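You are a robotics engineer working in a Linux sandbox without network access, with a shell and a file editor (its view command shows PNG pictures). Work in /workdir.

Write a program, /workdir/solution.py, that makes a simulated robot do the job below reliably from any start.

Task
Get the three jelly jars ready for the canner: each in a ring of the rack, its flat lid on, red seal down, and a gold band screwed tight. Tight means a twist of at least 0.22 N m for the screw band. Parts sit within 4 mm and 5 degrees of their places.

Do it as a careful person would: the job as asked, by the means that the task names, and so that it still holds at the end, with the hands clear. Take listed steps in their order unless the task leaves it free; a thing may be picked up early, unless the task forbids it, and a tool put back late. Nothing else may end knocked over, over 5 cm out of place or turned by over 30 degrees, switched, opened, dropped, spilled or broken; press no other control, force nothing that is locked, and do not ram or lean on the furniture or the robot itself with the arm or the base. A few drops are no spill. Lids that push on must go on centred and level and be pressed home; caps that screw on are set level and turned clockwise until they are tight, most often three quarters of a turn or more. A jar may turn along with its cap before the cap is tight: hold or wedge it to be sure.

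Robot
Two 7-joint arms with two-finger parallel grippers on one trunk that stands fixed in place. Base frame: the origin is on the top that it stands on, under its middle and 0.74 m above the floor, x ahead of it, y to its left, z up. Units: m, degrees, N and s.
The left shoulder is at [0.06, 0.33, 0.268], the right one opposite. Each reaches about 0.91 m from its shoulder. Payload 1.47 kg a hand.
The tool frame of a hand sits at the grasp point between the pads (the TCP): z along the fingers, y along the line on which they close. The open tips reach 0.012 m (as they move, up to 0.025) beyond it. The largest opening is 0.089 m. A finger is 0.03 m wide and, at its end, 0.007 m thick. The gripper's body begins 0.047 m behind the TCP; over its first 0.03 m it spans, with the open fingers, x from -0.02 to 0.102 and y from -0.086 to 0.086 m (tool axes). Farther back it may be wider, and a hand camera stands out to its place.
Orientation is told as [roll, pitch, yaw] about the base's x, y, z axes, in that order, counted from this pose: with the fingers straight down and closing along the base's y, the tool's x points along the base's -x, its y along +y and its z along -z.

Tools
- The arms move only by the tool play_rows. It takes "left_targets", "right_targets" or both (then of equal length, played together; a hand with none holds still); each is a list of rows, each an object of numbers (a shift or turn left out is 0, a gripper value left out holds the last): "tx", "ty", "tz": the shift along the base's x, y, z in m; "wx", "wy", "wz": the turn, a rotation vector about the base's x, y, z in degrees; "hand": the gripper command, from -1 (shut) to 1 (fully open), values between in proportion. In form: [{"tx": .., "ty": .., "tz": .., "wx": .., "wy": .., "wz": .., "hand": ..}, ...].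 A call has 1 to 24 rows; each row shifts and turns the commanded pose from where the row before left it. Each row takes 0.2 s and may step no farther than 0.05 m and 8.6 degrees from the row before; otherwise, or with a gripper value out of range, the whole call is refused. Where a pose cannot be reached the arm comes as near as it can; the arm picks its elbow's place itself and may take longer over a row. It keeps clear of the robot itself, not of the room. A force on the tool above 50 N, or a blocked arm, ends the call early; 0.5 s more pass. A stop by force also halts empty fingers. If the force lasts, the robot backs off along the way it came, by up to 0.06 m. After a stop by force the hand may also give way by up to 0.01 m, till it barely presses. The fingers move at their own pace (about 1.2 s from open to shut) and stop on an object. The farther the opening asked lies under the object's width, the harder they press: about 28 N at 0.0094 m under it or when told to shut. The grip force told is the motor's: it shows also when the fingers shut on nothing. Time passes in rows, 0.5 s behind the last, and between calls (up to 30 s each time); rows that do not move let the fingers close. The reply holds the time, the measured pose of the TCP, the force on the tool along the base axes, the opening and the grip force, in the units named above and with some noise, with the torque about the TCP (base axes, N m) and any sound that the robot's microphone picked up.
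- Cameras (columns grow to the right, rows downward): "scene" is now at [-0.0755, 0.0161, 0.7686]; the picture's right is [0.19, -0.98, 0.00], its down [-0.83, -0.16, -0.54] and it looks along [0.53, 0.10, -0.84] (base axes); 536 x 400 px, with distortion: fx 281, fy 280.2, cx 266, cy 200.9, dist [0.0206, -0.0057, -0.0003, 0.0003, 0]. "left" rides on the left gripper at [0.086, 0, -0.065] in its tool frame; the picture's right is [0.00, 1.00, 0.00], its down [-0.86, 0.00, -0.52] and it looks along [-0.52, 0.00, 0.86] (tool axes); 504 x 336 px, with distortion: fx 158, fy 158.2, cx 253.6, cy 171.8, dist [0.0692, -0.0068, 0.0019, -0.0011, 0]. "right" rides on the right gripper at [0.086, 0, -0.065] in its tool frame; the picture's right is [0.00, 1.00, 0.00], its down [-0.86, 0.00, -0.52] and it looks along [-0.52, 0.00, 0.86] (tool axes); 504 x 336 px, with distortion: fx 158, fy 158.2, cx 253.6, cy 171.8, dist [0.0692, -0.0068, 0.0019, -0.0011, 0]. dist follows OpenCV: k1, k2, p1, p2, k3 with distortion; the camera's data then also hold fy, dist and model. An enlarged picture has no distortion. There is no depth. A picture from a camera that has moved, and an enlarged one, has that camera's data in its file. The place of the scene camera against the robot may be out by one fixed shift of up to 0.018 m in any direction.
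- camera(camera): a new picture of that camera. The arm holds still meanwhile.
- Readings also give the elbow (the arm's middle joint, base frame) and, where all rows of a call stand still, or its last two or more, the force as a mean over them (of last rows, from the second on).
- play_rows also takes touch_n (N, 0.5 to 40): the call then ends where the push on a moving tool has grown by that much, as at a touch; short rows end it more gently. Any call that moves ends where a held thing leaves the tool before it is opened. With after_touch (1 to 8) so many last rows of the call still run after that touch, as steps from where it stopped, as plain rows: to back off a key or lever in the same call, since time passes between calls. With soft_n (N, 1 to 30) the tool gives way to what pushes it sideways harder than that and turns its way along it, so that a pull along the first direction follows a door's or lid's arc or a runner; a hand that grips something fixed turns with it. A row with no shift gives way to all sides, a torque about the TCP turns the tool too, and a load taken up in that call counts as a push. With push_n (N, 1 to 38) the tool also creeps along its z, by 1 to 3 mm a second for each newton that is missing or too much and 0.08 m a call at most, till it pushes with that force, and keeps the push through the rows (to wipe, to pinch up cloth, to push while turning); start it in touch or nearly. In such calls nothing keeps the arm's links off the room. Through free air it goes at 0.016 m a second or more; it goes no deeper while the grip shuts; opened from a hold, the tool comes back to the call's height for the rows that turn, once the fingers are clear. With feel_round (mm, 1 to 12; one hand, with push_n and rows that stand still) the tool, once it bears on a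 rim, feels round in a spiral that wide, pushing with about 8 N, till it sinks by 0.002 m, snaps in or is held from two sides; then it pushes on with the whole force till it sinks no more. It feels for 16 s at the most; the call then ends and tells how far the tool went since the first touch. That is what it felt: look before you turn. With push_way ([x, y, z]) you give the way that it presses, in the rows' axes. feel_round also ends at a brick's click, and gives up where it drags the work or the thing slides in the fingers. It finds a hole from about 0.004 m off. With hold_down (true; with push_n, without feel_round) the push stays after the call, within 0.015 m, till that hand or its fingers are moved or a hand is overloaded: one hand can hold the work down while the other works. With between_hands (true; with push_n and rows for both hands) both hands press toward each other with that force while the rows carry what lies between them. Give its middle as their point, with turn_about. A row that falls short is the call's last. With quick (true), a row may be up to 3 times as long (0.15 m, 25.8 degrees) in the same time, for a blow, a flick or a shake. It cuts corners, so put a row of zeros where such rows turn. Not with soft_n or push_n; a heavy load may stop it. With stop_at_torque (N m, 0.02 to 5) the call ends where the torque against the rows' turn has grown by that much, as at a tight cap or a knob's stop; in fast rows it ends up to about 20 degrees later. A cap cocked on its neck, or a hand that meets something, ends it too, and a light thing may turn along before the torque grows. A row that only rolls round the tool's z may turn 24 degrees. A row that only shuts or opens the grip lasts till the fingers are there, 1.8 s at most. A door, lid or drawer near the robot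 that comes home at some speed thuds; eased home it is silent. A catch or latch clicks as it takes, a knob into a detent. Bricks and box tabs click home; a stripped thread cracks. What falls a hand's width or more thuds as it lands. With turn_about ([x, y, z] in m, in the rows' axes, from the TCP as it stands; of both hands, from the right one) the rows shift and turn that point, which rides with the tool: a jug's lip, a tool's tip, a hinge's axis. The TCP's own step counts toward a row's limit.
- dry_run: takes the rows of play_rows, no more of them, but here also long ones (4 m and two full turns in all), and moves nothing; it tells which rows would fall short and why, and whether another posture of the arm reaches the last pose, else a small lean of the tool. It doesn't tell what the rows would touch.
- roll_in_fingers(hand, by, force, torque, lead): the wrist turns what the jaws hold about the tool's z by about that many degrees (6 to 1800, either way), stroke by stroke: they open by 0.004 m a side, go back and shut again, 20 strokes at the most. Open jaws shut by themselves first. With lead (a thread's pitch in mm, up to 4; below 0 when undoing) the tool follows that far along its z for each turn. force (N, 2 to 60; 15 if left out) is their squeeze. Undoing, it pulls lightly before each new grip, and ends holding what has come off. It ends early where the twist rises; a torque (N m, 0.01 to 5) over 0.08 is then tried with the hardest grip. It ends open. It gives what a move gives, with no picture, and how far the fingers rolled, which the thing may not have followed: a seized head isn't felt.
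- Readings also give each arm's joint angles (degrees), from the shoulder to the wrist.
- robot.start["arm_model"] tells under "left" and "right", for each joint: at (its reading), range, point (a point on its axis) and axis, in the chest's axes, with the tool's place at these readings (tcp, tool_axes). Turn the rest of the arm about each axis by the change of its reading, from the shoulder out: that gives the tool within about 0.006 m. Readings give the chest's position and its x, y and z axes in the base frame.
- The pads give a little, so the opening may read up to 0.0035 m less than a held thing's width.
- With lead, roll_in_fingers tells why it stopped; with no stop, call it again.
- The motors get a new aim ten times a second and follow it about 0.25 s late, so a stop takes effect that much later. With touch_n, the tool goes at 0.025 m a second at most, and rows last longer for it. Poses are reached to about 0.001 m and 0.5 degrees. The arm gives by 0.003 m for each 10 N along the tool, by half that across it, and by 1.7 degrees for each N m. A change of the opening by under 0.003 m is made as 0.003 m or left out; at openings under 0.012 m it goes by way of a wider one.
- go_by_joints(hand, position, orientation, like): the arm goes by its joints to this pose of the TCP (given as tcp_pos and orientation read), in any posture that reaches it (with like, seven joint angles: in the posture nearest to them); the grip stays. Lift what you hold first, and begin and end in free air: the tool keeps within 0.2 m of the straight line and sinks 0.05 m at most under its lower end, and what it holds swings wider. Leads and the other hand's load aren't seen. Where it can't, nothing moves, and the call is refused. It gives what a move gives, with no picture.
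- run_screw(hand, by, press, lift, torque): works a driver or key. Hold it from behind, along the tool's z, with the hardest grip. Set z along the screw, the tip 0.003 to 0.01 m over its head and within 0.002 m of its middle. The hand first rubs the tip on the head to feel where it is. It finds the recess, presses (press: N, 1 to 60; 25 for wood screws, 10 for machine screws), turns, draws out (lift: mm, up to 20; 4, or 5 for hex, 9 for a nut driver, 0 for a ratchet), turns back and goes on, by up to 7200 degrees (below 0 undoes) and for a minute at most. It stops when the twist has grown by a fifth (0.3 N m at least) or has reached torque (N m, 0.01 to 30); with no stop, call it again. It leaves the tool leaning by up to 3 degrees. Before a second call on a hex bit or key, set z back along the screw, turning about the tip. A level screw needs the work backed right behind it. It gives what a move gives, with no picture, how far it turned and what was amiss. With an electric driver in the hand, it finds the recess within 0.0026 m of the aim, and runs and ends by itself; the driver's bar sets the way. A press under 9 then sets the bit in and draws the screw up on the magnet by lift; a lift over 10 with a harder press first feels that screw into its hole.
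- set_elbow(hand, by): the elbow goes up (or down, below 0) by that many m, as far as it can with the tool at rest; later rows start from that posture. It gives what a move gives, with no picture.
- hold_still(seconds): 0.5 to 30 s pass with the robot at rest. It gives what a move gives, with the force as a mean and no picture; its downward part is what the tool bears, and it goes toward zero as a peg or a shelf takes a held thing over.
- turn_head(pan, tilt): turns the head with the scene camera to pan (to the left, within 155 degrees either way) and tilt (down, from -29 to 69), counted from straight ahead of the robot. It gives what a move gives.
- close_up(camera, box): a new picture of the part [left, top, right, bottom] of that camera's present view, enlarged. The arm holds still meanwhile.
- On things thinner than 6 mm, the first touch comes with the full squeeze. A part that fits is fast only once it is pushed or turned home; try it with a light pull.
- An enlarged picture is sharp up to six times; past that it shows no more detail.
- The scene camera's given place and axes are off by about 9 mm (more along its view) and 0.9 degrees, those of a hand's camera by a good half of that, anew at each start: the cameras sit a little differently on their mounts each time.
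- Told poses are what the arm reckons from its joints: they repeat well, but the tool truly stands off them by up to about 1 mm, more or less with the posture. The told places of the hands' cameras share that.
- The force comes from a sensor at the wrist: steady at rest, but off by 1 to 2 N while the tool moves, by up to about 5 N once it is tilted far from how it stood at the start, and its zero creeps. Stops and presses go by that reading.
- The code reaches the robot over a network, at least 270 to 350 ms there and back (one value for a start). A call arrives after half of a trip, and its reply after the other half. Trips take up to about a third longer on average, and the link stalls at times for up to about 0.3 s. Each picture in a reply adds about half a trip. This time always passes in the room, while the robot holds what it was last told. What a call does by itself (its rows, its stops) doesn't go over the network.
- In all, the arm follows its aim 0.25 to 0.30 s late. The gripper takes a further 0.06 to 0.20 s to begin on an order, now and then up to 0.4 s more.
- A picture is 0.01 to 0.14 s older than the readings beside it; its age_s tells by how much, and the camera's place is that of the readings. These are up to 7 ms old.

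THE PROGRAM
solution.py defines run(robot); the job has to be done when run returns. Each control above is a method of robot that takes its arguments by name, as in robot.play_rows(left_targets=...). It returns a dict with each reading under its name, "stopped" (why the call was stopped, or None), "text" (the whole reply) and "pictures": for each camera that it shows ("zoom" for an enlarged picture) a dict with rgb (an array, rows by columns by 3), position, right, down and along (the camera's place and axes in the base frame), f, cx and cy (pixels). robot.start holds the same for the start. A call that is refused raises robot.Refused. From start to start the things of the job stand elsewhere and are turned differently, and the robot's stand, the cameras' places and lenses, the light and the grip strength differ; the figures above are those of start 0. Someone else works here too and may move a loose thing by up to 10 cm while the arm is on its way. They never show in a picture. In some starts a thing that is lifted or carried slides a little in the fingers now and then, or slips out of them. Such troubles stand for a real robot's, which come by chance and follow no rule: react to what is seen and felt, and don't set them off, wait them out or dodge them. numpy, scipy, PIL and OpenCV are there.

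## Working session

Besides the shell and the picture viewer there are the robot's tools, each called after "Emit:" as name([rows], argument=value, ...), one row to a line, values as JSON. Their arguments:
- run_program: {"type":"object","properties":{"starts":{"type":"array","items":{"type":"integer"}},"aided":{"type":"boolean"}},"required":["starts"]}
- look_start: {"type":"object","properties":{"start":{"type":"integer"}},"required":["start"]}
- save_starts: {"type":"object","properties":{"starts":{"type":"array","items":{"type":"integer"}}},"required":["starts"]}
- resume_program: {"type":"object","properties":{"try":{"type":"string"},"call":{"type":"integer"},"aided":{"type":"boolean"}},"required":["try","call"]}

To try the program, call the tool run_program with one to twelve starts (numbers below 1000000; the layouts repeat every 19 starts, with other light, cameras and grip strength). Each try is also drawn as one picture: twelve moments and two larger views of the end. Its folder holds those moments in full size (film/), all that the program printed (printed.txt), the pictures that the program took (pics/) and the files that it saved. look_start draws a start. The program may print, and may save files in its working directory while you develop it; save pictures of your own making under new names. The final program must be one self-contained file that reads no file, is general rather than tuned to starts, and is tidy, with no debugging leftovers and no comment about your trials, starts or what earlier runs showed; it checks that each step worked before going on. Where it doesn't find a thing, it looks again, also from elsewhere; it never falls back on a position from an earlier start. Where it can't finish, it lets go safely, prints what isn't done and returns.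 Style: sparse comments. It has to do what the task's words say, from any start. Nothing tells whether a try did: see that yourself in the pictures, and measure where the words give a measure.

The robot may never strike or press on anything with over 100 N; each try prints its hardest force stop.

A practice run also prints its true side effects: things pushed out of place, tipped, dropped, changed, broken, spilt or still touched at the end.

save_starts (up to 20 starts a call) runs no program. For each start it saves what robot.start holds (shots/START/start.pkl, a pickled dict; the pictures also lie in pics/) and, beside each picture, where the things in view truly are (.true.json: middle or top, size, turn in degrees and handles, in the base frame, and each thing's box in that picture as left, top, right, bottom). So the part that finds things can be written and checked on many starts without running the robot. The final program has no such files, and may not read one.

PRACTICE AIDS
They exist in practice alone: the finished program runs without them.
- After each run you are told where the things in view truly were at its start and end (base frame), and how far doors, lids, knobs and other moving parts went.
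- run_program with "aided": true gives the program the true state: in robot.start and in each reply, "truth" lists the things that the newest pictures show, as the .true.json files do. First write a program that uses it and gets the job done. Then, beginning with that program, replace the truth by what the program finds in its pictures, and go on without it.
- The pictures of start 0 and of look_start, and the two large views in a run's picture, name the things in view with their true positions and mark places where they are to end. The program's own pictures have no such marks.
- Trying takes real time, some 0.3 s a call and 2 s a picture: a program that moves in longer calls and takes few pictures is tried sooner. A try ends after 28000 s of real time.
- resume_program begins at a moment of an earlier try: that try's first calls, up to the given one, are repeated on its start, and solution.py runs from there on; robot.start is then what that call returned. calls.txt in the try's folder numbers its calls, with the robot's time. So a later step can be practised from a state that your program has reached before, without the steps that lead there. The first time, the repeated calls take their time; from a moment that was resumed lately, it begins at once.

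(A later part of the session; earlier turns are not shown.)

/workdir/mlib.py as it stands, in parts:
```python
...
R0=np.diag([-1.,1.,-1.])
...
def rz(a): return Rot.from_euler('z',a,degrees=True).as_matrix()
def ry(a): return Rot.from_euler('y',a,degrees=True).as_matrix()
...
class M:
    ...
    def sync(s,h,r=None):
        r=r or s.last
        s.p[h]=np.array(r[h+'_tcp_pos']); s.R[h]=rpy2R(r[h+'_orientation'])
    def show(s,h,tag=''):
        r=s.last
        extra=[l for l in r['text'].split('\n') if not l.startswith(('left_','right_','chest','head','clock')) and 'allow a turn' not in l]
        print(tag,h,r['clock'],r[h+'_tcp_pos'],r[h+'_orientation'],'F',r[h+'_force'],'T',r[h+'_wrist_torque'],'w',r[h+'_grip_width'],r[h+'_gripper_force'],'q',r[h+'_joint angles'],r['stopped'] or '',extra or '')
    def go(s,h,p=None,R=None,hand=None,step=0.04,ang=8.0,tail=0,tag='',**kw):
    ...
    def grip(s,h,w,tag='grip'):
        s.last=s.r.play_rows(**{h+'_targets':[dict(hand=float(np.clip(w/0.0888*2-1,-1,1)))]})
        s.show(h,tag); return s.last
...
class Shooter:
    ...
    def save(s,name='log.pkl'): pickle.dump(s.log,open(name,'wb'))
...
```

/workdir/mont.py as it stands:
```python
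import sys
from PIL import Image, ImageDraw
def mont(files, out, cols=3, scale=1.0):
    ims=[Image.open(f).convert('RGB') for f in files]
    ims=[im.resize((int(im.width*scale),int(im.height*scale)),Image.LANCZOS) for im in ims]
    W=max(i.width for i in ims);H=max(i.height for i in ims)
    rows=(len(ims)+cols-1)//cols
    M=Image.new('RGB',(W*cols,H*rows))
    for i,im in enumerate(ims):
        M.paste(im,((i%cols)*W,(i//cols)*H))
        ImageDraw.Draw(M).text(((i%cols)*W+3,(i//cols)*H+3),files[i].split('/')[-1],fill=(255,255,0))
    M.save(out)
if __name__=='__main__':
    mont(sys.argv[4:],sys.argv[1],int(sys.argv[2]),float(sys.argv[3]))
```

Emit:
run_program(starts=[0], aided=true)

```text
start 0: the program ran to its end; ended at 88 s after 47 calls; force stops 0; side effects: jelly band is still touched; picture: runs/005_start0/film.png
truly, at the start (base frame, m): jelly jar middle [0.537, -0.018, 0.052], turned -171.0 degrees; flat lid middle [0.485, 0.175, 0.03], turned 90.0 degrees; jelly jar middle [0.343, -0.17, 0.052], turned -164.0 degrees; flat lid middle [0.485, 0.243, 0.03], turned 90.0 degrees; jelly jar middle [0.497, -0.231, 0.052], turned 101.0 degrees; flat lid middle [0.485, 0.311, 0.03], turned 90.0 degrees; screw band middle [0.549, 0.097, 0.02], turned -7.0 degrees; screw band middle [0.385, 0.243, 0.02], turned 90.0 degrees; screw band middle [0.319, 0.348, 0.02], turned -133.0 degrees; canning rack middle [0.4, 0.025, 0.03], turned 90.0 degrees; leaflet middle [0.16, 0.028, 0.133], turned 90.0 degrees; parts board middle [0.43, 0.025, 0.014], turned 90.0 degrees
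truly, at the end (base frame, m): jelly jar middle [0.537, -0.018, 0.052], turned -171.0 degrees; flat lid middle [0.428, -0.021, 0.1], turned 84.0 degrees; jelly jar middle [0.343, -0.17, 0.052], turned -164.0 degrees; flat lid middle [0.485, 0.243, 0.03], turned 90.0 degrees; jelly jar middle [0.429, -0.021, 0.06], turned 95.0 degrees; flat lid middle [0.485, 0.311, 0.03], turned 90.0 degrees; screw band middle [0.549, 0.097, 0.02], turned -7.0 degrees; screw band middle [0.429, -0.021, 0.098], turned 0.0 degrees; screw band middle [0.319, 0.348, 0.02], turned -133.0 degrees; canning rack middle [0.401, 0.025, 0.03], turned 90.0 degrees; parts board middle [0.43, 0.025, 0.014], turned 90.0 degrees; leaflet middle [0.161, 0.028, 0.133], turned 90.0 degrees
07] 
 left 81.7 [0.4286, -0.0217, 0.1145] [0.0, 0.1, 120.0] F [0.2, 0.2, 6.1] T [-0.14, 0.1, 0.05] w 0.0584 27.0 q [63.4, 16.5, -20.8, 117.1, 7.9, 47.6, -21.9]  
      flat lid [0.428, -0.021, 0.1] 84.0 0 [0.098, 0.102] 
      jelly jar [0.428, -0.021, 0.06] 96.0 0 [0.02, 0.1] 
      screw band [0.428, -0.021, 0.099] 120.0 0 [0.091, 0.107] 
 left 83.2 [0.4284, -0.0217, 0.1141] [0.0, 0.1, 90.2] F [0.0, 0.0, 6.3] T [0.02, 0.15, 0.05] w 0.0584 27.0 q [58.7, 16.1, -15.8, 117.2, 5.9, 47.4, -50.3]  
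      flat lid [0.428, -0.021, 0.1] 84.0 0 [0.098, 0.102] 
      jelly jar [0.428, -0.021, 0.06] 96.0 0 [0.02, 0.1] 
      screw band [0.428, -0.021, 0.099] 90.0 0 [0.091, 0.106] 
 left 84.7 [0.4284, -0.0218, 0.1139] [0.0, 0.1, 60.0] F [-2.2, 0.8, 8.4] T [0.13, 0.16, 0.05] w 0.0584 27.2 q [53.9, 15.8, -10.8, 117.2, 4.1, 47.3, -79.3]  
      flat lid [0.428, -0.021, 0.1] 84.0 0 [0.098, 0.102] 
      jelly jar [0.428, -0.021, 0.06] 95.0 0 [0.02, 0.1] 
      screw band [0.428, -0.021, 0.098] 60.0 0 [0.091, 0.106] 
 left 86.2 [0.4283, -0.0217, 0.1135] [0.0, -0.1, 30.0] F [-2.1, 0.7, 8.1] T [0.15, 0.19, 0.04] w 0.0584 26.6 q [49.4, 15.6, -6.0, 117.3, 2.2, 47.1, -107.9]  
      flat lid [0.428, -0.021, 0.1] 84.0 0 [0.098, 0.102] 
      jelly jar [0.428, -0.021, 0.06] 95.0 0 [0.02, 0.1] 
      screw band [0.428, -0.021, 0.098] 30.0 0 [0.09, 0.106] 
 left 87.7 [0.4281, -0.0212, 0.1133] [-0.1, -0.1, 0.2] F [-1.9, 0.6, 6.1] T [0.04, 0.11, 0.04] w 0.0584 27.3 q [44.9, 15.5, -1.3, 117.4, 0.4, 46.9, -136.4]  
      flat lid [0.428, -0.021, 0.1] 84.0 0 [0.098, 0.102] 
      jelly jar [0.429, -0.021, 0.06] 95.0 0 [0.02, 0.1] 
      screw band [0.429, -0.021, 0.098] 0.0 0 [0.09, 0.105] 
clock: 87.7
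left_tcp_pos: [0.4281, -0.0212, 0.1133]
left_orientation: [-0.1, -0.1, 0.2]
left_force: [-1.9, 0.6, 6.1]
left_wrist_torque: [0.04, 0.11, 0.04]
left_grip_width: 0.0584
left_gripper_force: 27.3
left_joint angles: [44.9, 15.5, -1.3, 117.4, 0.4, 46.9, -136.4]
left_elbow: [0.1522, 0.24, 0.536]
right_tcp_pos: [0.4197, -0.2007, 0.2005]
right_orientation: [0.0, 0.1, -60.0]
right_force: [0.1, 0.1, 0.1]
right_wrist_torque: [-0.02, 0.02, 0.01]
right_grip_width: 0.0752
right_gripper_force: 0.1
right_joint angles: [90.7, -35.8, -62.6, 135.1, -34.1, 67.4, -72.1]
right_elbow: [0.1081, -0.481, 0.5202]
left joints allow a turn about the tool's z of: [40.0, -350.0]
chest position: [-0.0001, -0.0001, 0.2679]
chest axes: [[1.0, 0.0, 0.0001], [0.0, 1.0, 0.0], [-0.0001, 0.0, 1.0]]
head pan, tilt: [10.8, 57.5]
```

```bash
cd /workdir && d=$(ls -d runs/* | tail -1); cat $d/printed.txt | cut -c1-330; python3 mont.py pics/a.png 4 0.9 $d/pics/*zoom.png
```

```text
 left 3.1 [0.4201, 0.2492, 0.2498] [-0.2, -0.1, 90.3] F [-0.1, -0.3, 0.0] T [0.05, -0.02, -0.01] w 0.0888 0.0 q [19.9, -20.5, -6.4, 133.7, -2.6, 66.5, -74.8]  
 right 5.7 [0.4975, -0.2309, 0.1397] [-0.1, 0.0, -60.2] F [0.1, 0.1, 0.0] T [-0.01, 0.01, -0.01] w 0.0888 0.0 q [112.0, -22.9, -95.4, 127.9, -28.8, 53.6, -85.5]  
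 right 7.6 [0.4967, -0.2307, 0.0681] [-0.1, 0.2, -60.1] F [0.1, -0.1, 0.2] T [0.01, 0.0, -0.01] w 0.0888 0.2 q [126.6, -28.3, -112.9, 130.5, -38.3, 44.7, -79.7]  
grip right 10.0 [0.4968, -0.2309, 0.0684] [0.0, 0.1, -60.0] F [0.4, -0.1, 0.1] T [0.04, 0.01, -0.01] w 0.058 27.9 q [126.4, -28.3, -112.8, 130.6, -38.3, 44.6, -79.7]  
 right 12.2 [0.497, -0.2312, 0.1301] [0.0, 0.1, -60.0] F [0.3, 0.2, -2.7] T [-0.03, 0.04, 0.0] w 0.058 27.9 q [113.7, -23.3, -97.6, 128.6, -29.6, 52.1, -85.3]  
 right 16.9 [0.4273, -0.0209, 0.1304] [0.0, 0.2, -60.0] F [0.2, -0.1, -2.8] T [0.01, 0.02, 0.0] w 0.058 27.3 q [153.4, -25.5, -108.7, 121.6, -30.1, 53.8, -58.2]  
      jelly jar [0.428, -0.021, 0.114] 101.0 0 [0.074, 0.154] 
 right 21.0 [0.4272, -0.0205, 0.0762] [0.0, 0.1, -60.0] F [0.0, 0.2, -2.4] T [-0.04, -0.01, 0.01] w 0.058 27.4 q [160.5, -30.9, -117.5, 123.3, -37.7, 47.9, -53.4] stopped in row 12 (right hand): the force on the tool changed by as much as was asked; the commanded pose now lies on the row's line, as far along as the tool got ["st
      jelly jar [0.428, -0.021, 0.06] 101.0 0 [0.02, 0.1] 
grip right 22.5 [0.4272, -0.0204, 0.0762] [0.0, 0.1, -60.0] F [0.0, 0.1, 0.0] T [-0.03, 0.0, 0.0] w 0.0752 0.1 q [160.5, -31.0, -117.5, 123.3, -37.7, 47.9, -53.4]  
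      jelly jar [0.428, -0.021, 0.06] 101.0 0 [0.02, 0.1] 
 right 24.4 [0.4274, -0.022, 0.1603] [0.1, 0.2, -60.1] F [0.3, 0.1, -0.1] T [-0.03, 0.03, 0.0] w 0.0752 0.0 q [148.9, -22.7, -103.5, 120.0, -26.3, 57.2, -60.7]  
 right 26.3 [0.4195, -0.2009, 0.2005] [0.2, 0.2, -59.9] F [0.4, -0.1, 0.1] T [0.01, 0.05, -0.01] w 0.0752 0.0 q [90.6, -36.1, -62.5, 135.3, -34.3, 67.3, -72.1]  
 left 28.2 [0.4861, 0.1747, 0.1005] [-0.2, -0.2, 90.1] F [0.4, -0.2, 0.4] T [0.02, 0.03, 0.01] w 0.07 0.1 q [23.0, 7.7, -2.9, 130.6, 0.2, 41.6, -69.9]  
 left 30.7 [0.485, 0.1747, 0.0477] [-0.2, -0.1, 90.1] F [-0.3, 0.2, -0.1] T [-0.02, -0.04, 0.01] w 0.07 0.1 q [22.6, 14.4, -2.4, 132.5, 0.7, 33.0, -70.2]  
grip left 33.1 [0.4851, 0.1747, 0.0479] [-0.3, -0.1, 90.1] F [-0.3, 0.1, 0.5] T [-0.02, -0.02, 0.01] w 0.0528 18.3 q [22.6, 14.4, -2.4, 132.5, 0.7, 33.0, -70.2]  
      flat lid [0.485, 0.175, 0.03] 90.0 0 [0.028, 0.032] 
 left 35.4 [0.4854, 0.1749, 0.1355] [-0.2, -0.1, 90.1] F [-0.2, 0.4, -0.1] T [-0.06, -0.03, 0.0] w 0.0528 18.0 q [22.2, 3.7, -2.1, 128.9, -0.1, 47.2, -69.8]  
      flat lid [0.485, 0.175, 0.117] 90.0 0 [0.115, 0.119] 
 left 39.4 [0.4281, -0.0209, 0.1353] [-0.2, -0.1, 90.1] F [0.2, 0.2, -0.2] T [-0.03, 0.04, 0.01] w 0.0528 17.6 q [35.4, 13.6, 8.7, 116.2, -3.0, 50.3, -44.1]  
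      flat lid [0.428, -0.021, 0.117] 90.0 0 [0.115, 0.119] 
      jelly jar [0.428, -0.021, 0.06] 101.0 0 [0.02, 0.1] 
 left 43.2 [0.4283, -0.021, 0.118] [-0.3, -0.1, 90.1] F [0.0, 0.3, 0.0] T [-0.06, 0.01, 0.01] w 0.0528 17.7 q [35.4, 15.2, 8.7, 117.2, -3.4, 47.7, -43.8] stopped in row 11 (left hand): the force on the tool changed by as much as was asked; the commanded pose now lies on the row's line, as far along as the tool got ["stopped in r
      flat lid [0.428, -0.021, 0.1] 90.0 0 [0.098, 0.102] 
      jelly jar [0.428, -0.021, 0.06] 101.0 0 [0.02, 0.1] 
grip left 44.6 [0.4283, -0.021, 0.118] [-0.2, -0.1, 90.1] F [0.0, 0.6, -0.3] T [-0.09, 0.0, 0.01] w 0.0684 0.1 q [35.4, 15.2, 8.7, 117.2, -3.4, 47.8, -43.8]  
      flat lid [0.428, -0.021, 0.1] 90.0 0 [0.098, 0.102] 
      jelly jar [0.428, -0.021, 0.06] 101.0 0 [0.02, 0.1] 
 left 46.4 [0.4274, -0.0212, 0.1502] [-0.3, -0.1, 90.1] F [0.2, -0.1, -0.1] T [0.03, 0.03, 0.0] w 0.0684 0.0 q [35.2, 12.2, 9.1, 115.4, -2.8, 52.5, -44.2]  
      flat lid [0.428, -0.021, 0.1] 90.0 0 [0.098, 0.102] 
      jelly jar [0.428, -0.021, 0.06] 101.0 0 [0.02, 0.1] 
 left 49.4 [0.3844, 0.2426, 0.1496] [-0.2, -0.1, 90.1] F [0.1, 0.3, -0.2] T [-0.04, 0.02, 0.01] w 0.0784 0.0 q [20.2, -20.0, -5.1, 150.8, -2.5, 49.0, -72.8]  
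 left 52.4 [0.3849, 0.2428, 0.0352] [-0.2, -0.1, 90.1] F [0.2, -0.2, 0.2] T [0.03, 0.03, 0.01] w 0.0784 0.1 q [20.6, -1.0, -5.6, 156.6, -0.7, 24.2, -74.2]  
grip left 54.6 [0.3849, 0.2427, 0.0355] [-0.3, -0.1, 90.1] F [0.1, 0.0, 0.1] T [0.0, 0.01, 0.01] w 0.0584 27.0 q [20.6, -1.0, -5.6, 156.6, -0.7, 24.2, -74.2]  
      screw band [0.385, 0.243, 0.02] 90.0 0 [0.012, 0.027] 
 left 57.1 [0.3852, 0.2431, 0.15] [-0.2, -0.1, 90.1] F [0.1, -0.1, -0.2] T [0.01, 0.01, 0.01] w 0.0584 26.8 q [20.0, -19.9, -4.9, 150.6, -2.5, 49.1, -72.9]  
      screw band [0.385, 0.243, 0.134] 90.0 0 [0.126, 0.141] 
 left 61.3 [0.3853, 0.2429, 0.1503] [0.0, -0.2, -160.1] F [-0.2, -0.1, 0.0] T [0.01, -0.03, 0.01] w 0.0584 27.1 q [3.2, -20.0, 11.6, 150.2, 5.3, 49.7, 30.6]  
 left 66.5 [0.4278, -0.0206, 0.14] [0.0, -0.1, -30.0] F [0.1, 0.0, -0.1] T [0.01, 0.02, 0.01] w 0.0584 27.1 q [99.3, 24.6, -60.9, 115.0, 26.3, 55.3, 175.1]  
      flat lid [0.428, -0.021, 0.1] 90.0 0 [0.098, 0.102] 
      jelly jar [0.428, -0.021, 0.06] 101.0 0 [0.02, 0.1] 
      screw band [0.428, -0.02, 0.124] -30.0 0 [0.116, 0.132] 
 left 70.6 [0.4272, -0.0212, 0.1172] [-0.1, -0.1, -30.1] F [0.6, -0.2, 0.4] T [-0.07, 0.05, 0.02] w 0.0584 26.8 q [99.8, 28.9, -61.5, 115.9, 31.9, 53.8, 171.4] stopped in row 13 (left hand): the force on the tool changed by as much as was asked; the commanded pose now lies on the row's line, as far along as the tool got ["stoppe
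      flat lid [0.427, -0.021, 0.1] 90.0 0 [0.098, 0.102] 
      jelly jar [0.428, -0.021, 0.06] 101.0 0 [0.02, 0.1] 
      screw band [0.428, -0.021, 0.101] -30.0 0 [0.094, 0.109] 
 left 72.6 [0.428, -0.0209, 0.1167] [0.0, -0.2, -60.0] F [-2.3, 0.2, 8.4] T [-0.02, 0.15, 0.05] w 0.0584 27.5 q [94.9, 25.3, -55.5, 116.3, 26.7, 51.7, 144.9]  
      flat lid [0.428, -0.02, 0.1] 85.0 0 [0.098, 0.102] 
      jelly jar [0.428, -0.021, 0.06] 96.0 0 [0.02, 0.1] 
      screw band [0.428, -0.021, 0.101] -60.0 0 [0.093, 0.108] 
 left 74.1 [0.4282, -0.0209, 0.1164] [0.1, 0.0, -90.1] F [-0.3, 0.5, 6.1] T [0.09, 0.1, 0.04] w 0.0584 26.7 q [89.5, 22.5, -49.2, 116.5, 22.1, 50.4, 118.0]  
      flat lid [0.428, -0.02, 0.1] 85.0 0 [0.098, 0.102] 
      jelly jar [0.428, -0.021, 0.06] 96.0 0 [0.02, 0.1] 
      screw band [0.428, -0.021, 0.101] -90.0 0 [0.093, 0.108] 
 left 75.6 [0.4286, -0.0211, 0.1159] [0.1, -0.1, -119.9] F [-0.8, 1.0, 7.4] T [0.11, 0.09, 0.05] w 0.0584 26.8 q [84.0, 20.4, -43.0, 116.7, 18.4, 49.4, 90.7]  
      flat lid [0.428, -0.02, 0.1] 85.0 0 [0.098, 0.102] 
      jelly jar [0.428, -0.021, 0.06] 96.0 0 [0.02, 0.1] 
      screw band [0.428, -0.021, 0.1] -120.0 0 [0.093, 0.108] 
 left 77.2 [0.4287, -0.0211, 0.1156] [0.3, -0.1, -150.1] F [0.0, -0.3, 6.4] T [0.12, 0.12, 0.04] w 0.0584 27.1 q [78.5, 18.8, -37.1, 117.0, 15.2, 48.5, 62.7]  
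      flat lid [0.428, -0.02, 0.1] 85.0 0 [0.098, 0.102] 
      jelly jar [0.428, -0.021, 0.06] 96.0 0 [0.02, 0.1] 
      screw band [0.428, -0.021, 0.1] -150.0 0 [0.092, 0.108] 
 left 78.7 [0.4289, -0.0212, 0.1155] [0.3, 0.1, -179.7] F [-0.3, -0.3, 6.2] T [0.08, 0.06, 0.04] w 0.0584 26.5 q [73.4, 17.7, -31.5, 117.2, 12.5, 48.0, 35.0]  
      flat lid [0.428, -0.02, 0.1] 85.0 0 [0.098, 0.102] 
      jelly jar [0.428, -0.021, 0.06] 96.0 0 [0.02, 0.1] 
      screw band [0.428, -0.021, 0.1] -180.0 0 [0.092, 0.107] 
 left 80.2 [0.4289, -0.0216, 0.1152] [0.0, 0.3, 150.1] F [-1.3, 0.8, 8.1] T [-0.06, 0.07, 0.05] w 0.0584 27.1 q [68.4, 17.0, -26.1, 117.3, 9.9, 47.6, 6.7]  
      flat lid [0.428, -0.021, 0.1] 84.0 0 [0.098, 0.102] 
      jelly jar [0.428, -0.021, 0.06] 96.0 0 [0.02, 0.1] 
      screw band [0.428, -0.021, 0.099] 150.0 0 [0.091, 0.107] 
 left 81.7 [0.4286, -0.0217, 0.1145] [0.0, 0.1, 120.0] F [0.2, 0.2, 6.1] T [-0.14, 0.1, 0.05] w 0.0584 27.0 q [63.4, 16.5, -20.8, 117.1, 7.9, 47.6, -21.9]  
      flat lid [0.428, -0.021, 0.1] 84.0 0 [0.098, 0.102] 
      jelly jar [0.428, -0.021, 0.06] 96.0 0 [0.02, 0.1] 
      screw band [0.428, -0.021, 0.099] 120.0 0 [0.091, 0.107] 
 left 83.2 [0.4284, -0.0217, 0.1141] [0.0, 0.1, 90.2] F [0.0, 0.0, 6.3] T [0.02, 0.15, 0.05] w 0.0584 27.0 q [58.7, 16.1, -15.8, 117.2, 5.9, 47.4, -50.3]  
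      flat lid [0.428, -0.021, 0.1] 84.0 0 [0.098, 0.102] 
      jelly jar [0.428, -0.021, 0.06] 96.0 0 [0.02, 0.1] 
      screw band [0.428, -0.021, 0.099] 90.0 0 [0.091, 0.106] 
 left 84.7 [0.4284, -0.0218, 0.1139] [0.0, 0.1, 60.0] F [-2.2, 0.8, 8.4] T [0.13, 0.16, 0.05] w 0.0584 27.2 q [53.9, 15.8, -10.8, 117.2, 4.1, 47.3, -79.3]  
      flat lid [0.428, -0.021, 0.1] 84.0 0 [0.098, 0.102] 
      jelly jar [0.428, -0.021, 0.06] 95.0 0 [0.02, 0.1] 
      screw band [0.428, -0.021, 0.098] 60.0 0 [0.091, 0.106] 
 left 86.2 [0.4283, -0.0217, 0.1135] [0.0, -0.1, 30.0] F [-2.1, 0.7, 8.1] T [0.15, 0.19, 0.04] w 0.0584 26.6 q [49.4, 15.6, -6.0, 117.3, 2.2, 47.1, -107.9]  
      flat lid [0.428, -0.021, 0.1] 84.0 0 [0.098, 0.102] 
      jelly jar [0.428, -0.021, 0.06] 95.0 0 [0.02, 0.1] 
      screw band [0.428, -0.021, 0.098] 30.0 0 [0.09, 0.106] 
 left 87.7 [0.4281, -0.0212, 0.1133] [-0.1, -0.1, 0.2] F [-1.9, 0.6, 6.1] T [0.04, 0.11, 0.04] w 0.0584 27.3 q [44.9, 15.5, -1.3, 117.4, 0.4, 46.9, -136.4]  
      flat lid [0.428, -0.021, 0.1] 84.0 0 [0.098, 0.102] 
      jelly jar [0.429, -0.021, 0.06] 95.0 0 [0.02, 0.1] 
      screw band [0.429, -0.021, 0.098] 0.0 0 [0.09, 0.105] 
clock: 87.7
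left_tcp_pos: [0.4281, -0.0212, 0.1133]
left_orientation: [-0.1, -0.1, 0.2]
left_force: [-1.9, 0.6, 6.1]
left_wrist_torque: [0.04, 0.11, 0.04]
left_grip_width: 0.0584
left_gripper_force: 27.3
left_joint angles: [44.9, 15.5, -1.3, 117.4, 0.4, 46.9, -136.4]
left_elbow: [0.1522, 0.24, 0.536]
right_tcp_pos: [0.4197, -0.2007, 0.2005]
right_orientation: [0.0, 0.1, -60.0]
right_force: [0.1, 0.1, 0.1]
right_wrist_torque: [-0.02, 0.02, 0.01]
right_grip_width: 0.0752
right_gripper_force: 0.1
right_joint angles: [90.7, -35.8, -62.6, 135.1, -34.1, 67.4, -72.1]
right_elbow: [0.1081, -0.481, 0.5202]
left joints allow a turn about the tool's z of: [40.0, -350.0]
chest position: [-0.0001, -0.0001, 0.2679]
chest axes: [[1.0, 0.0, 0.0001], [0.0, 1.0, 0.0], [-0.0001, 0.0, 1.0]]
head pan, tilt: [10.8, 57.5]
```

View /workdir/pics/a.png

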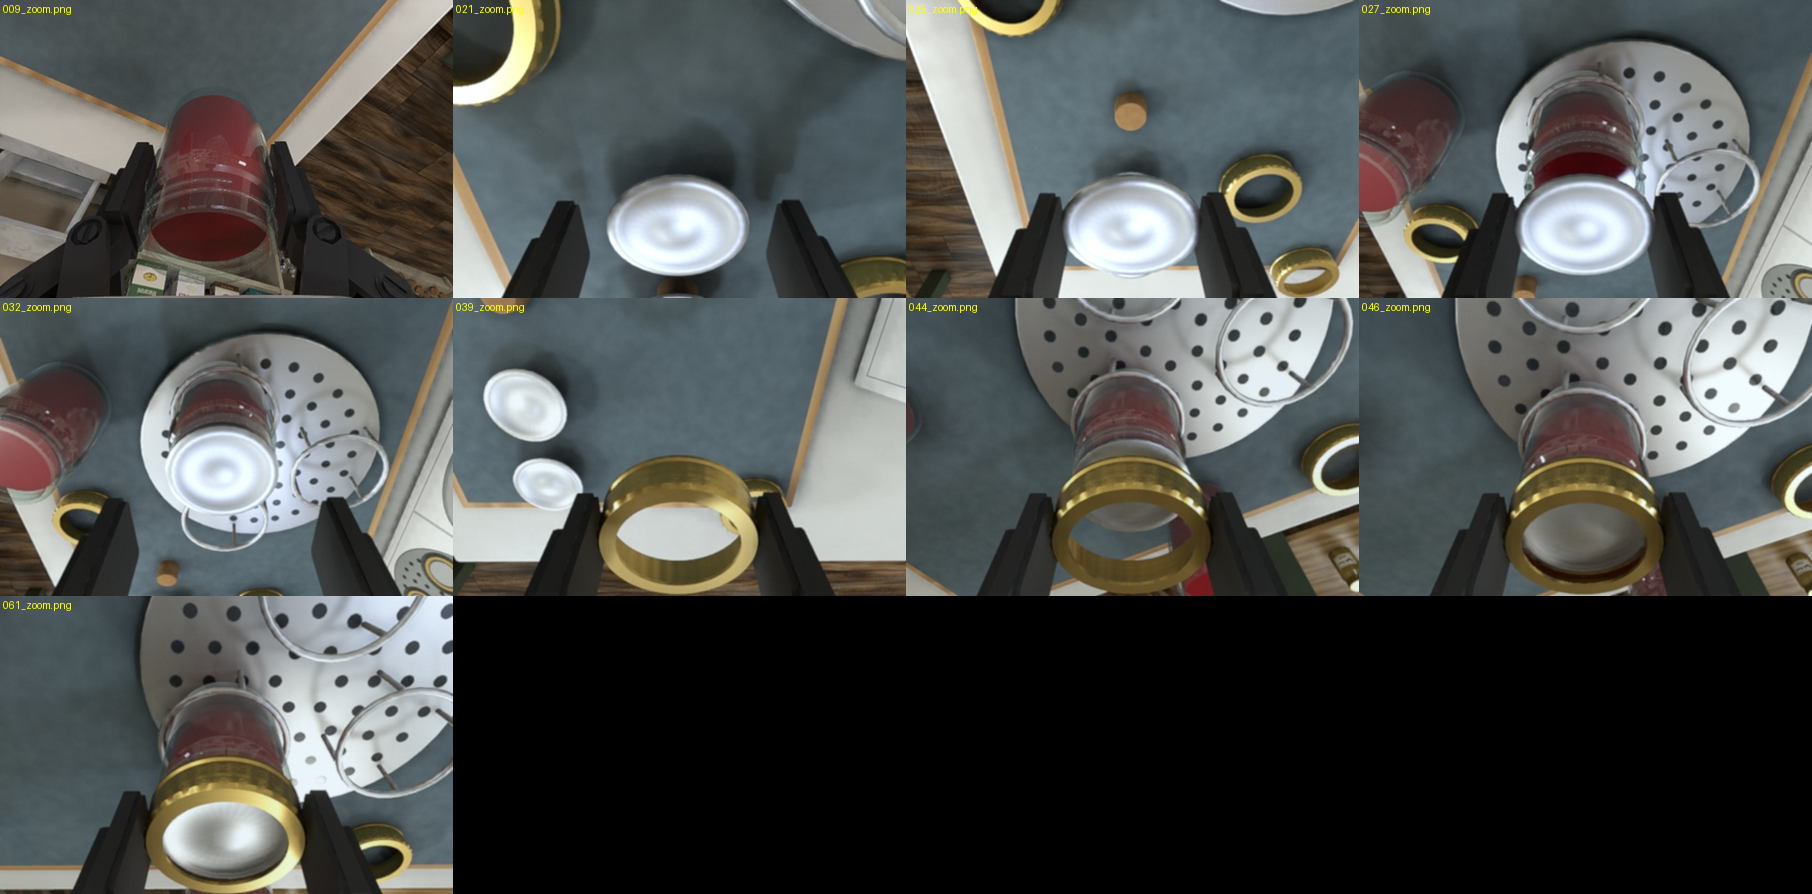

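```bash
cd /workdir && tail -3 runs/005_start0/calls.txt && python3 - <<'EOF'
s=open('mlib.py').read()
s=s.replace("""r['stopped'] or '',extra or '')""","""(r['stopped'] or '')[:110],[e for e in extra if not e.startswith('stopped')] or '')""")
s=s.replace(",'q',r[h+'_joint angles'],",",'q7',r[h+'_joint angles'][6],")
s+='''
def tr(r,near):
    print('      ',' | '.join(f"{t['name'].split()[1]} {t['centre']} y{t['yaw']} t{t['tilt']}" for t in r.get('truth',[]) if t['name'] in ('jelly jar','flat lid','screw band','canning rack') and (np.linalg.norm(np.array(t['centre'][:2])-near[:2])<0.03 or 'rack' in t['name'])))
'''
open('mlib.py','w').write(s)
EOF
cat > body.py <<'EOF'
def run(robot):
    m=M(robot)
    ring=np.array([0.4273,-0.021])
    m.grip('left',0.072); m.sync('left')
    m.go('left',None,rz(90)@R0,ang=20)
    m.go('left',None,rz(180)@R0,ang=20,tail=2)
    m.grip('left',0.0); tr(m.last,ring)
    for i in range(18):
        m.last=robot.play_rows(left_targets=[dict(wz=-3.)]*3,push_n=8 if i<12 else 20,stop_at_torque=0.3); m.show('left'); tr(m.last,ring)
        if m.last['stopped']: break
    print(m.last['text'][-400:])
EOF
cat mlib.py body.py > solution.py
```

```text
45 86.2 s play_rows
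46 87.7 s play_rows
47 88.1 s close_up
```

Emit:
resume_program(try="runs/005_start0", call=46, aided=true)

```text
start 0: the program ran to its end; ended at 123 s after 22 calls; force stops 0; side effects: jelly band is still touched; jelly jar is still touched; picture: runs/006_start0/film.png
truly, at the start (base frame, m): jelly jar middle [0.537, -0.018, 0.052], turned -171.0 degrees; flat lid middle [0.485, 0.175, 0.03], turned 90.0 degrees; jelly jar middle [0.343, -0.17, 0.052], turned -164.0 degrees; flat lid middle [0.485, 0.243, 0.03], turned 90.0 degrees; jelly jar middle [0.497, -0.231, 0.052], turned 101.0 degrees; flat lid middle [0.485, 0.311, 0.03], turned 90.0 degrees; screw band middle [0.549, 0.097, 0.02], turned -7.0 degrees; screw band middle [0.385, 0.243, 0.02], turned 90.0 degrees; screw band middle [0.319, 0.348, 0.02], turned -133.0 degrees; canning rack middle [0.4, 0.025, 0.03], turned 90.0 degrees; leaflet middle [0.16, 0.028, 0.133], turned 90.0 degrees; parts board middle [0.43, 0.025, 0.014], turned 90.0 degrees
truly, at the end (base frame, m): jelly jar middle [0.537, -0.018, 0.052], turned -171.0 degrees; flat lid middle [0.429, -0.022, 0.1], turned 47.0 degrees; jelly jar middle [0.343, -0.17, 0.052], turned -164.0 degrees; flat lid middle [0.485, 0.243, 0.03], turned 90.0 degrees; jelly jar middle [0.429, -0.023, 0.06], turned 58.0 degrees; flat lid middle [0.485, 0.311, 0.03], turned 90.0 degrees; screw band middle [0.549, 0.097, 0.02], turned -7.0 degrees; screw band middle [0.429, -0.023, 0.096], turned -156.0 degrees; screw band middle [0.319, 0.348, 0.02], turned -133.0 degrees; canning rack middle [0.402, 0.024, 0.03], turned 90.0 degrees; parts board middle [0.43, 0.025, 0.014], turned 90.0 degrees; leaflet middle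 [0.161, 0.028, 0.133], turned 90.0 degrees
 
       lid [0.428, -0.022, 0.1] y81.0 t0 | jar [0.429, -0.022, 0.06] y92.0 t0 | band [0.429, -0.022, 0.096] y-98.0 t0 | rack [0.401, 0.024, 0.03] y90.0 t0
 left 114.1 [0.4287, -0.0219, 0.1069] [-0.2, 0.4, 71.9] F [0.3, -0.5, 7.8] T [0.05, 0.18, 0.03] w 0.0584 26.1 q7 -66.1  
       lid [0.428, -0.022, 0.1] y81.0 t0 | jar [0.428, -0.022, 0.06] y92.0 t0 | band [0.428, -0.022, 0.096] y-107.0 t0 | rack [0.401, 0.024, 0.03] y90.0 t0
 left 115.6 [0.4288, -0.0225, 0.1018] [-0.4, 0.3, 62.7] F [-3.0, 2.0, 13.7] T [0.09, 0.09, 0.03] w 0.0584 26.3 q7 -74.8  
       lid [0.428, -0.022, 0.1] y81.0 t0 | jar [0.429, -0.022, 0.06] y92.0 t0 | band [0.429, -0.022, 0.096] y-114.0 t0 | rack [0.401, 0.024, 0.03] y90.0 t0
 left 117.1 [0.4287, -0.0231, 0.0981] [-0.2, 0.2, 54.0] F [-2.6, 1.6, 15.9] T [0.24, 0.27, 0.11] w 0.058 25.3 q7 -83.1  
       lid [0.428, -0.022, 0.1] y78.0 t0 | jar [0.429, -0.023, 0.06] y90.0 t0 | band [0.429, -0.023, 0.096] y-120.0 t0 | rack [0.401, 0.024, 0.03] y90.0 t0
 left 118.6 [0.4292, -0.0226, 0.0981] [-0.1, 0.3, 45.2] F [-5.9, 5.7, 20.6] T [0.22, 0.26, 0.16] w 0.058 25.1 q7 -91.6  
       lid [0.429, -0.022, 0.1] y71.0 t0 | jar [0.429, -0.022, 0.06] y83.0 t0 | band [0.429, -0.022, 0.096] y-129.0 t0 | rack [0.401, 0.024, 0.03] y90.0 t0
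 left 120.1 [0.4294, -0.0225, 0.098] [-0.1, 0.2, 36.1] F [-5.1, 4.1, 18.8] T [0.26, 0.26, 0.17] w 0.058 25.2 q7 -100.2  
       lid [0.429, -0.022, 0.1] y64.0 t0 | jar [0.429, -0.022, 0.06] y75.0 t0 | band [0.429, -0.022, 0.096] y-138.0 t0 | rack [0.401, 0.024, 0.03] y90.0 t0
 left 121.5 [0.4296, -0.0228, 0.0979] [0.0, 0.1, 27.0] F [-5.1, 3.6, 20.1] T [0.11, 0.25, 0.17] w 0.058 25.5 q7 -108.6  
       lid [0.429, -0.022, 0.1] y55.0 t0 | jar [0.429, -0.022, 0.06] y66.0 t0 | band [0.429, -0.022, 0.096] y-147.0 t0 | rack [0.402, 0.024, 0.03] y90.0 t0
 left 123.1 [0.4295, -0.0229, 0.0979] [-0.1, -0.1, 18.0] F [-6.1, 4.1, 20.6] T [0.33, 0.21, 0.13] w 0.058 25.6 q7 -116.9  
       lid [0.429, -0.022, 0.1] y47.0 t0 | jar [0.429, -0.023, 0.06] y58.0 t0 | band [0.429, -0.023, 0.096] y-156.0 t0 | rack [0.402, 0.024, 0.03] y90.0 t0
1]
right_wrist_torque: [-0.03, 0.03, 0.0]
right_grip_width: 0.0752
right_gripper_force: 0.0
right_joint angles: [90.7, -35.8, -62.6, 135.1, -34.1, 67.4, -72.1]
right_elbow: [0.108, -0.481, 0.52]
left joints allow a turn about the tool's z of: [60.0, -330.0]
chest position: [-0.0002, -0.0001, 0.2679]
chest axes: [[1.0, 0.0, 0.0003], [0.0, 1.0, 0.0], [-0.0003, 0.0, 1.0]]
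head pan, tilt: [10.8, 57.5]
```

```bash
cd /workdir && head -32 runs/006_start0/printed.txt | cut -c1-200
```

```text
grip left 89.6 [0.4281, -0.0212, 0.113] [0.0, -0.2, 0.3] F [0.2, 0.4, 0.0] T [-0.06, 0.03, 0.01] w 0.0724 0.1 q7 -136.3  
 left 91.5 [0.4279, -0.0201, 0.1085] [0.1, 0.0, 89.8] F [-0.2, 0.4, 0.3] T [-0.06, -0.04, 0.01] w 0.0724 0.1 q7 -49.4  
 left 93.8 [0.4275, -0.0202, 0.1088] [0.3, 0.0, 179.7] F [-0.1, 0.1, -0.3] T [-0.02, -0.01, 0.01] w 0.0724 0.0 q7 36.8  
grip left 96.0 [0.4275, -0.0205, 0.1093] [0.4, 0.0, 179.6] F [-0.4, 0.3, 0.3] T [-0.02, -0.03, 0.01] w 0.0584 26.4 q7 36.7  
       lid [0.428, -0.02, 0.1] y84.0 t0 | jar [0.428, -0.02, 0.06] y95.0 t0 | band [0.428, -0.02, 0.098] y0.0 t0 | rack [0.401, 0.025, 0.03] y90.0 t0
 left 97.5 [0.4283, -0.0216, 0.1091] [0.6, 0.1, 170.9] F [-3.1, 1.9, 8.5] T [0.0, 0.06, 0.04] w 0.0584 26.8 q7 28.2  
       lid [0.428, -0.021, 0.1] y83.0 t0 | jar [0.429, -0.021, 0.06] y95.0 t0 | band [0.429, -0.022, 0.097] y-8.0 t0 | rack [0.401, 0.025, 0.03] y90.0 t0
 left 99.1 [0.4283, -0.0215, 0.1086] [0.3, 0.4, 161.7] F [-1.9, 1.3, 7.5] T [0.02, 0.08, 0.05] w 0.0584 26.1 q7 19.8  
       lid [0.428, -0.021, 0.1] y83.0 t0 | jar [0.429, -0.021, 0.06] y95.0 t0 | band [0.429, -0.021, 0.097] y-17.0 t0 | rack [0.401, 0.025, 0.03] y90.0 t0
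 left 100.5 [0.4283, -0.0214, 0.1081] [0.2, 0.5, 153.1] F [-1.6, 0.6, 7.4] T [0.12, 0.06, 0.04] w 0.0584 27.3 q7 11.7  
       lid [0.428, -0.021, 0.1] y83.0 t0 | jar [0.429, -0.021, 0.06] y94.0 t0 | band [0.429, -0.021, 0.097] y-26.0 t0 | rack [0.401, 0.025, 0.03] y90.0 t0
 left 102.0 [0.4285, -0.0214, 0.1079] [0.2, 0.4, 143.9] F [-1.8, 1.6, 7.1] T [0.02, 0.05, 0.05] w 0.0584 27.0 q7 2.8  
       lid [0.429, -0.021, 0.1] y83.0 t0 | jar [0.429, -0.022, 0.06] y94.0 t0 | band [0.429, -0.022, 0.097] y-35.0 t0 | rack [0.401, 0.025, 0.03] y90.0 t0
 left 103.7 [0.4285, -0.0214, 0.1077] [0.1, 0.5, 134.7] F [-0.2, 1.2, 6.9] T [0.02, 0.04, 0.05] w 0.0584 27.1 q7 -5.9  
       lid [0.428, -0.021, 0.1] y83.0 t0 | jar [0.429, -0.022, 0.06] y94.0 t0 | band [0.429, -0.022, 0.097] y-44.0 t0 | rack [0.401, 0.025, 0.03] y90.0 t0
 left 105.2 [0.4284, -0.0214, 0.1076] [0.1, 0.5, 125.9] F [0.3, 0.9, 6.5] T [0.12, -0.06, 0.04] w 0.0584 26.9 q7 -14.5  
       lid [0.429, -0.021, 0.1] y83.0 t0 | jar [0.429, -0.022, 0.06] y94.0 t0 | band [0.429, -0.022, 0.097] y-53.0 t0 | rack [0.401, 0.025, 0.03] y90.0 t0
 left 106.6 [0.4284, -0.0215, 0.1075] [-0.1, 0.4, 117.1] F [0.1, 0.7, 6.3] T [-0.1, 0.09, 0.04] w 0.0584 26.2 q7 -22.7  
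       lid [0.428, -0.021, 0.1] y83.0 t0 | jar [0.429, -0.022, 0.06] y94.0 t0 | band [0.429, -0.022, 0.097] y-62.0 t0 | rack [0.401, 0.025, 0.03] y90.0 t0
 left 108.1 [0.4283, -0.0219, 0.1074] [0.0, 0.6, 108.0] F [-0.1, -0.2, 6.4] T [0.08, 0.09, 0.04] w 0.0584 26.2 q7 -31.6  
       lid [0.428, -0.022, 0.1] y81.0 t0 | jar [0.429, -0.022, 0.06] y93.0 t0 | band [0.429, -0.022, 0.097] y-71.0 t0 | rack [0.401, 0.025, 0.03] y90.0 t0
 left 109.6 [0.4284, -0.022, 0.1073] [-0.1, 0.4, 99.0] F [-0.3, 1.3, 8.0] T [-0.01, 0.12, 0.04] w 0.0584 26.5 q7 -40.1  
       lid [0.428, -0.022, 0.1] y81.0 t0 | jar [0.429, -0.022, 0.06] y93.0 t0 | band [0.428, -0.022, 0.097] y-80.0 t0 | rack [0.401, 0.025, 0.03] y90.0 t0
 left 111.1 [0.4285, -0.022, 0.1071] [-0.1, 0.4, 90.1] F [0.2, -0.4, 7.9] T [-0.02, 0.08, 0.03] w 0.0584 26.6 q7 -48.6  
       lid [0.428, -0.022, 0.1] y81.0 t0 | jar [0.429, -0.022, 0.06] y93.0 t0 | band [0.428, -0.022, 0.097] y-89.0 t0 | rack [0.401, 0.024, 0.03] y90.0 t0
 left 112.6 [0.4287, -0.0221, 0.107] [-0.1, 0.3, 81.0] F [-1.0, 1.3, 8.0] T [-0.05, 0.09, 0.05] w 0.0584 26.5 q7 -57.3  
       lid [0.428, -0.022, 0.1] y81.0 t0 | jar [0.429, -0.022, 0.06] y92.0 t0 | band [0.429, -0.022, 0.096] y-98.0 t0 | rack [0.401, 0.024, 0.03] y90.0 t0
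 left 114.1 [0.4287, -0.0219, 0.1069] [-0.2, 0.4, 71.9] F [0.3, -0.5, 7.8] T [0.05, 0.18, 0.03] w 0.0584 26.1 q7 -66.1  
       lid [0.428, -0.022, 0.1] y81.0 t0 | jar [0.428, -0.022, 0.06] y92.0 t0 | band [0.428, -0.022, 0.096] y-107.0 t0 | rack [0.401, 0.024, 0.03] y90.0 t0
 left 115.6 [0.4288, -0.0225, 0.1018] [-0.4, 0.3, 62.7] F [-3.0, 2.0, 13.7] T [0.09, 0.09, 0.03] w 0.0584 26.3 q7 -74.8  
       lid [0.428, -0.022, 0.1] y81.0 t0 | jar [0.429, -0.022, 0.06] y92.0 t0 | band [0.429, -0.022, 0.096] y-114.0 t0 | rack [0.401, 0.024, 0.03] y90.0 t0
 left 117.1 [0.4287, -0.0231, 0.0981] [-0.2, 0.2, 54.0] F [-2.6, 1.6, 15.9] T [0.24, 0.27, 0.11] w 0.058 25.3 q7 -83.1  
```

```bash
cd /workdir && sed -n '45,64p' runs/006_start0/calls.txt | tr '\n' ';'
cat > body.py <<'EOF'
def run(robot):
    m=M(robot)
    m.go('left',[0.45,0.22,0.30],R0)
    m.go('right',[0.45,-0.03,0.22],R0)
    m.grip('right',0.058)
    m.go('left',[0.45,0.22,0.30],rz(90)@ry(59)@R0,tail=2)
    S=Shooter(m)
    def sh(tag):
        r=robot.close_up(camera='left',box=[130,70,380,260]); S.log.append(dict(pic=r['pictures']['zoom'],r={k:v for k,v in m.last.items() if k!='pictures'}))
    m.go('left',[0.45,0.22,0.30],rz(90)@ry(90)@R0,tail=2)
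    sh('a')
    m.go('right',None,rz(-90)@R0,tail=2)
    sh('b')
    m.go('right',None,rz(-180)@R0,tail=2)
    sh('c')
    m.go('right',None,rz(-270)@R0,tail=2)
    sh('d')
    S.save()
EOF
cat mlib.py body.py > solution.py
```

```text
45 86.2 s play_rows;46 87.7 s play_rows;47 89.6 s play_rows;48 91.5 s play_rows;49 93.8 s play_rows;50 96.0 s play_rows;51 97.5 s play_rows;52 99.1 s play_rows;53 100.5 s play_rows;54 102.0 s play_rows;55 103.7 s play_rows;56 105.2 s play_rows;57 106.6 s play_rows;58 108.1 s play_rows;59 109.6 s play_rows;60 111.1 s play_rows;61 112.6 s play_rows;62 114.1 s play_rows;63 115.6 s play_rows;64 117.1 s play_rows;
```

Emit:
run_program(starts=[0])

```text
start 0: the program ran to its end; ended at 26 s after 12 calls; force stops 0; side effects: none; picture: runs/007_start0/film.png
truly, at the start (base frame, m): jelly jar middle [0.537, -0.018, 0.052], turned -171.0 degrees; flat lid middle [0.485, 0.175, 0.03], turned 90.0 degrees; jelly jar middle [0.343, -0.17, 0.052], turned -164.0 degrees; flat lid middle [0.485, 0.243, 0.03], turned 90.0 degrees; jelly jar middle [0.497, -0.231, 0.052], turned 101.0 degrees; flat lid middle [0.485, 0.311, 0.03], turned 90.0 degrees; screw band middle [0.549, 0.097, 0.02], turned -7.0 degrees; screw band middle [0.385, 0.243, 0.02], turned 90.0 degrees; screw band middle [0.319, 0.348, 0.02], turned -133.0 degrees; canning rack middle [0.4, 0.025, 0.03], turned 90.0 degrees; leaflet middle [0.16, 0.028, 0.133], turned 90.0 degrees; parts board middle [0.43, 0.025, 0.014], turned 90.0 degrees
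truly, at the end (base frame, m): jelly jar middle [0.537, -0.018, 0.052], turned -171.0 degrees; flat lid middle [0.485, 0.175, 0.03], turned 90.0 degrees; jelly jar middle [0.343, -0.17, 0.052], turned -164.0 degrees; flat lid middle [0.485, 0.243, 0.03], turned 90.0 degrees; jelly jar middle [0.497, -0.231, 0.052], turned 101.0 degrees; flat lid middle [0.485, 0.311, 0.03], turned 90.0 degrees; screw band middle [0.549, 0.097, 0.02], turned -7.0 degrees; screw band middle [0.385, 0.243, 0.02], turned 90.0 degrees; screw band middle [0.319, 0.348, 0.02], turned -133.0 degrees; canning rack middle [0.4, 0.025, 0.03], turned 90.0 degrees; parts board middle [0.43, 0.025, 0.014], turned 90.0 degrees; leaflet middle [0.16, 0.028, 0.133], turned 90.0 degrees
 left 1.7 [0.4498, 0.2206, 0.3003] [-0.1, 0.0, 0.0] F [0.4, 0.1, 0.1] T [-0.02, 0.05, 0.01] w 0.0888 0.0 q7 -160.1  
 right 4.2 [0.4508, -0.0309, 0.22] [-0.2, 0.0, -0.2] F [0.4, -0.5, -0.3] T [0.05, 0.04, -0.01] w 0.0888 0.0 q7 -120.0  
grip right 5.9 [0.4502, -0.0305, 0.2201] [0.0, -0.1, 0.0] F [0.2, 0.0, 0.0] T [-0.01, 0.03, 0.0] w 0.058 0.0 q7 -120.1  
 left 10.0 [0.4501, 0.2201, 0.2998] [-0.1, 59.1, 89.9] F [0.0, 0.5, 0.6] T [0.03, 0.01, -0.03] w 0.0888 0.0 q7 -119.2  
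 left 12.1 [0.4496, 0.22, 0.2999] [-35.8, 89.7, 54.2] F [0.4, 0.7, 0.8] T [0.11, 0.02, -0.08] w 0.0888 0.1 q7 -140.2  
 right 16.4 [0.4505, -0.0298, 0.2202] [-0.1, -0.1, -90.0] F [0.0, 0.1, 0.1] T [-0.01, -0.01, -0.01] w 0.058 0.0 q7 -42.2  
 right 20.7 [0.4506, -0.0299, 0.2198] [-0.1, -0.1, 180.0] F [-0.1, 0.0, 0.1] T [0.0, -0.01, 0.0] w 0.058 0.0 q7 45.5  
 right 24.9 [0.4502, -0.0303, 0.2203] [-0.2, -0.1, 89.9] F [0.1, 0.0, -0.1] T [-0.02, 0.01, 0.0] w 0.058 0.2 q7 136.0
```

```bash
cd /workdir && d=$(ls -d runs/* | tail -1); python3 mont.py pics/a.png 2 1.3 $d/pics/*zoom.png
```

```text
(no output)
```

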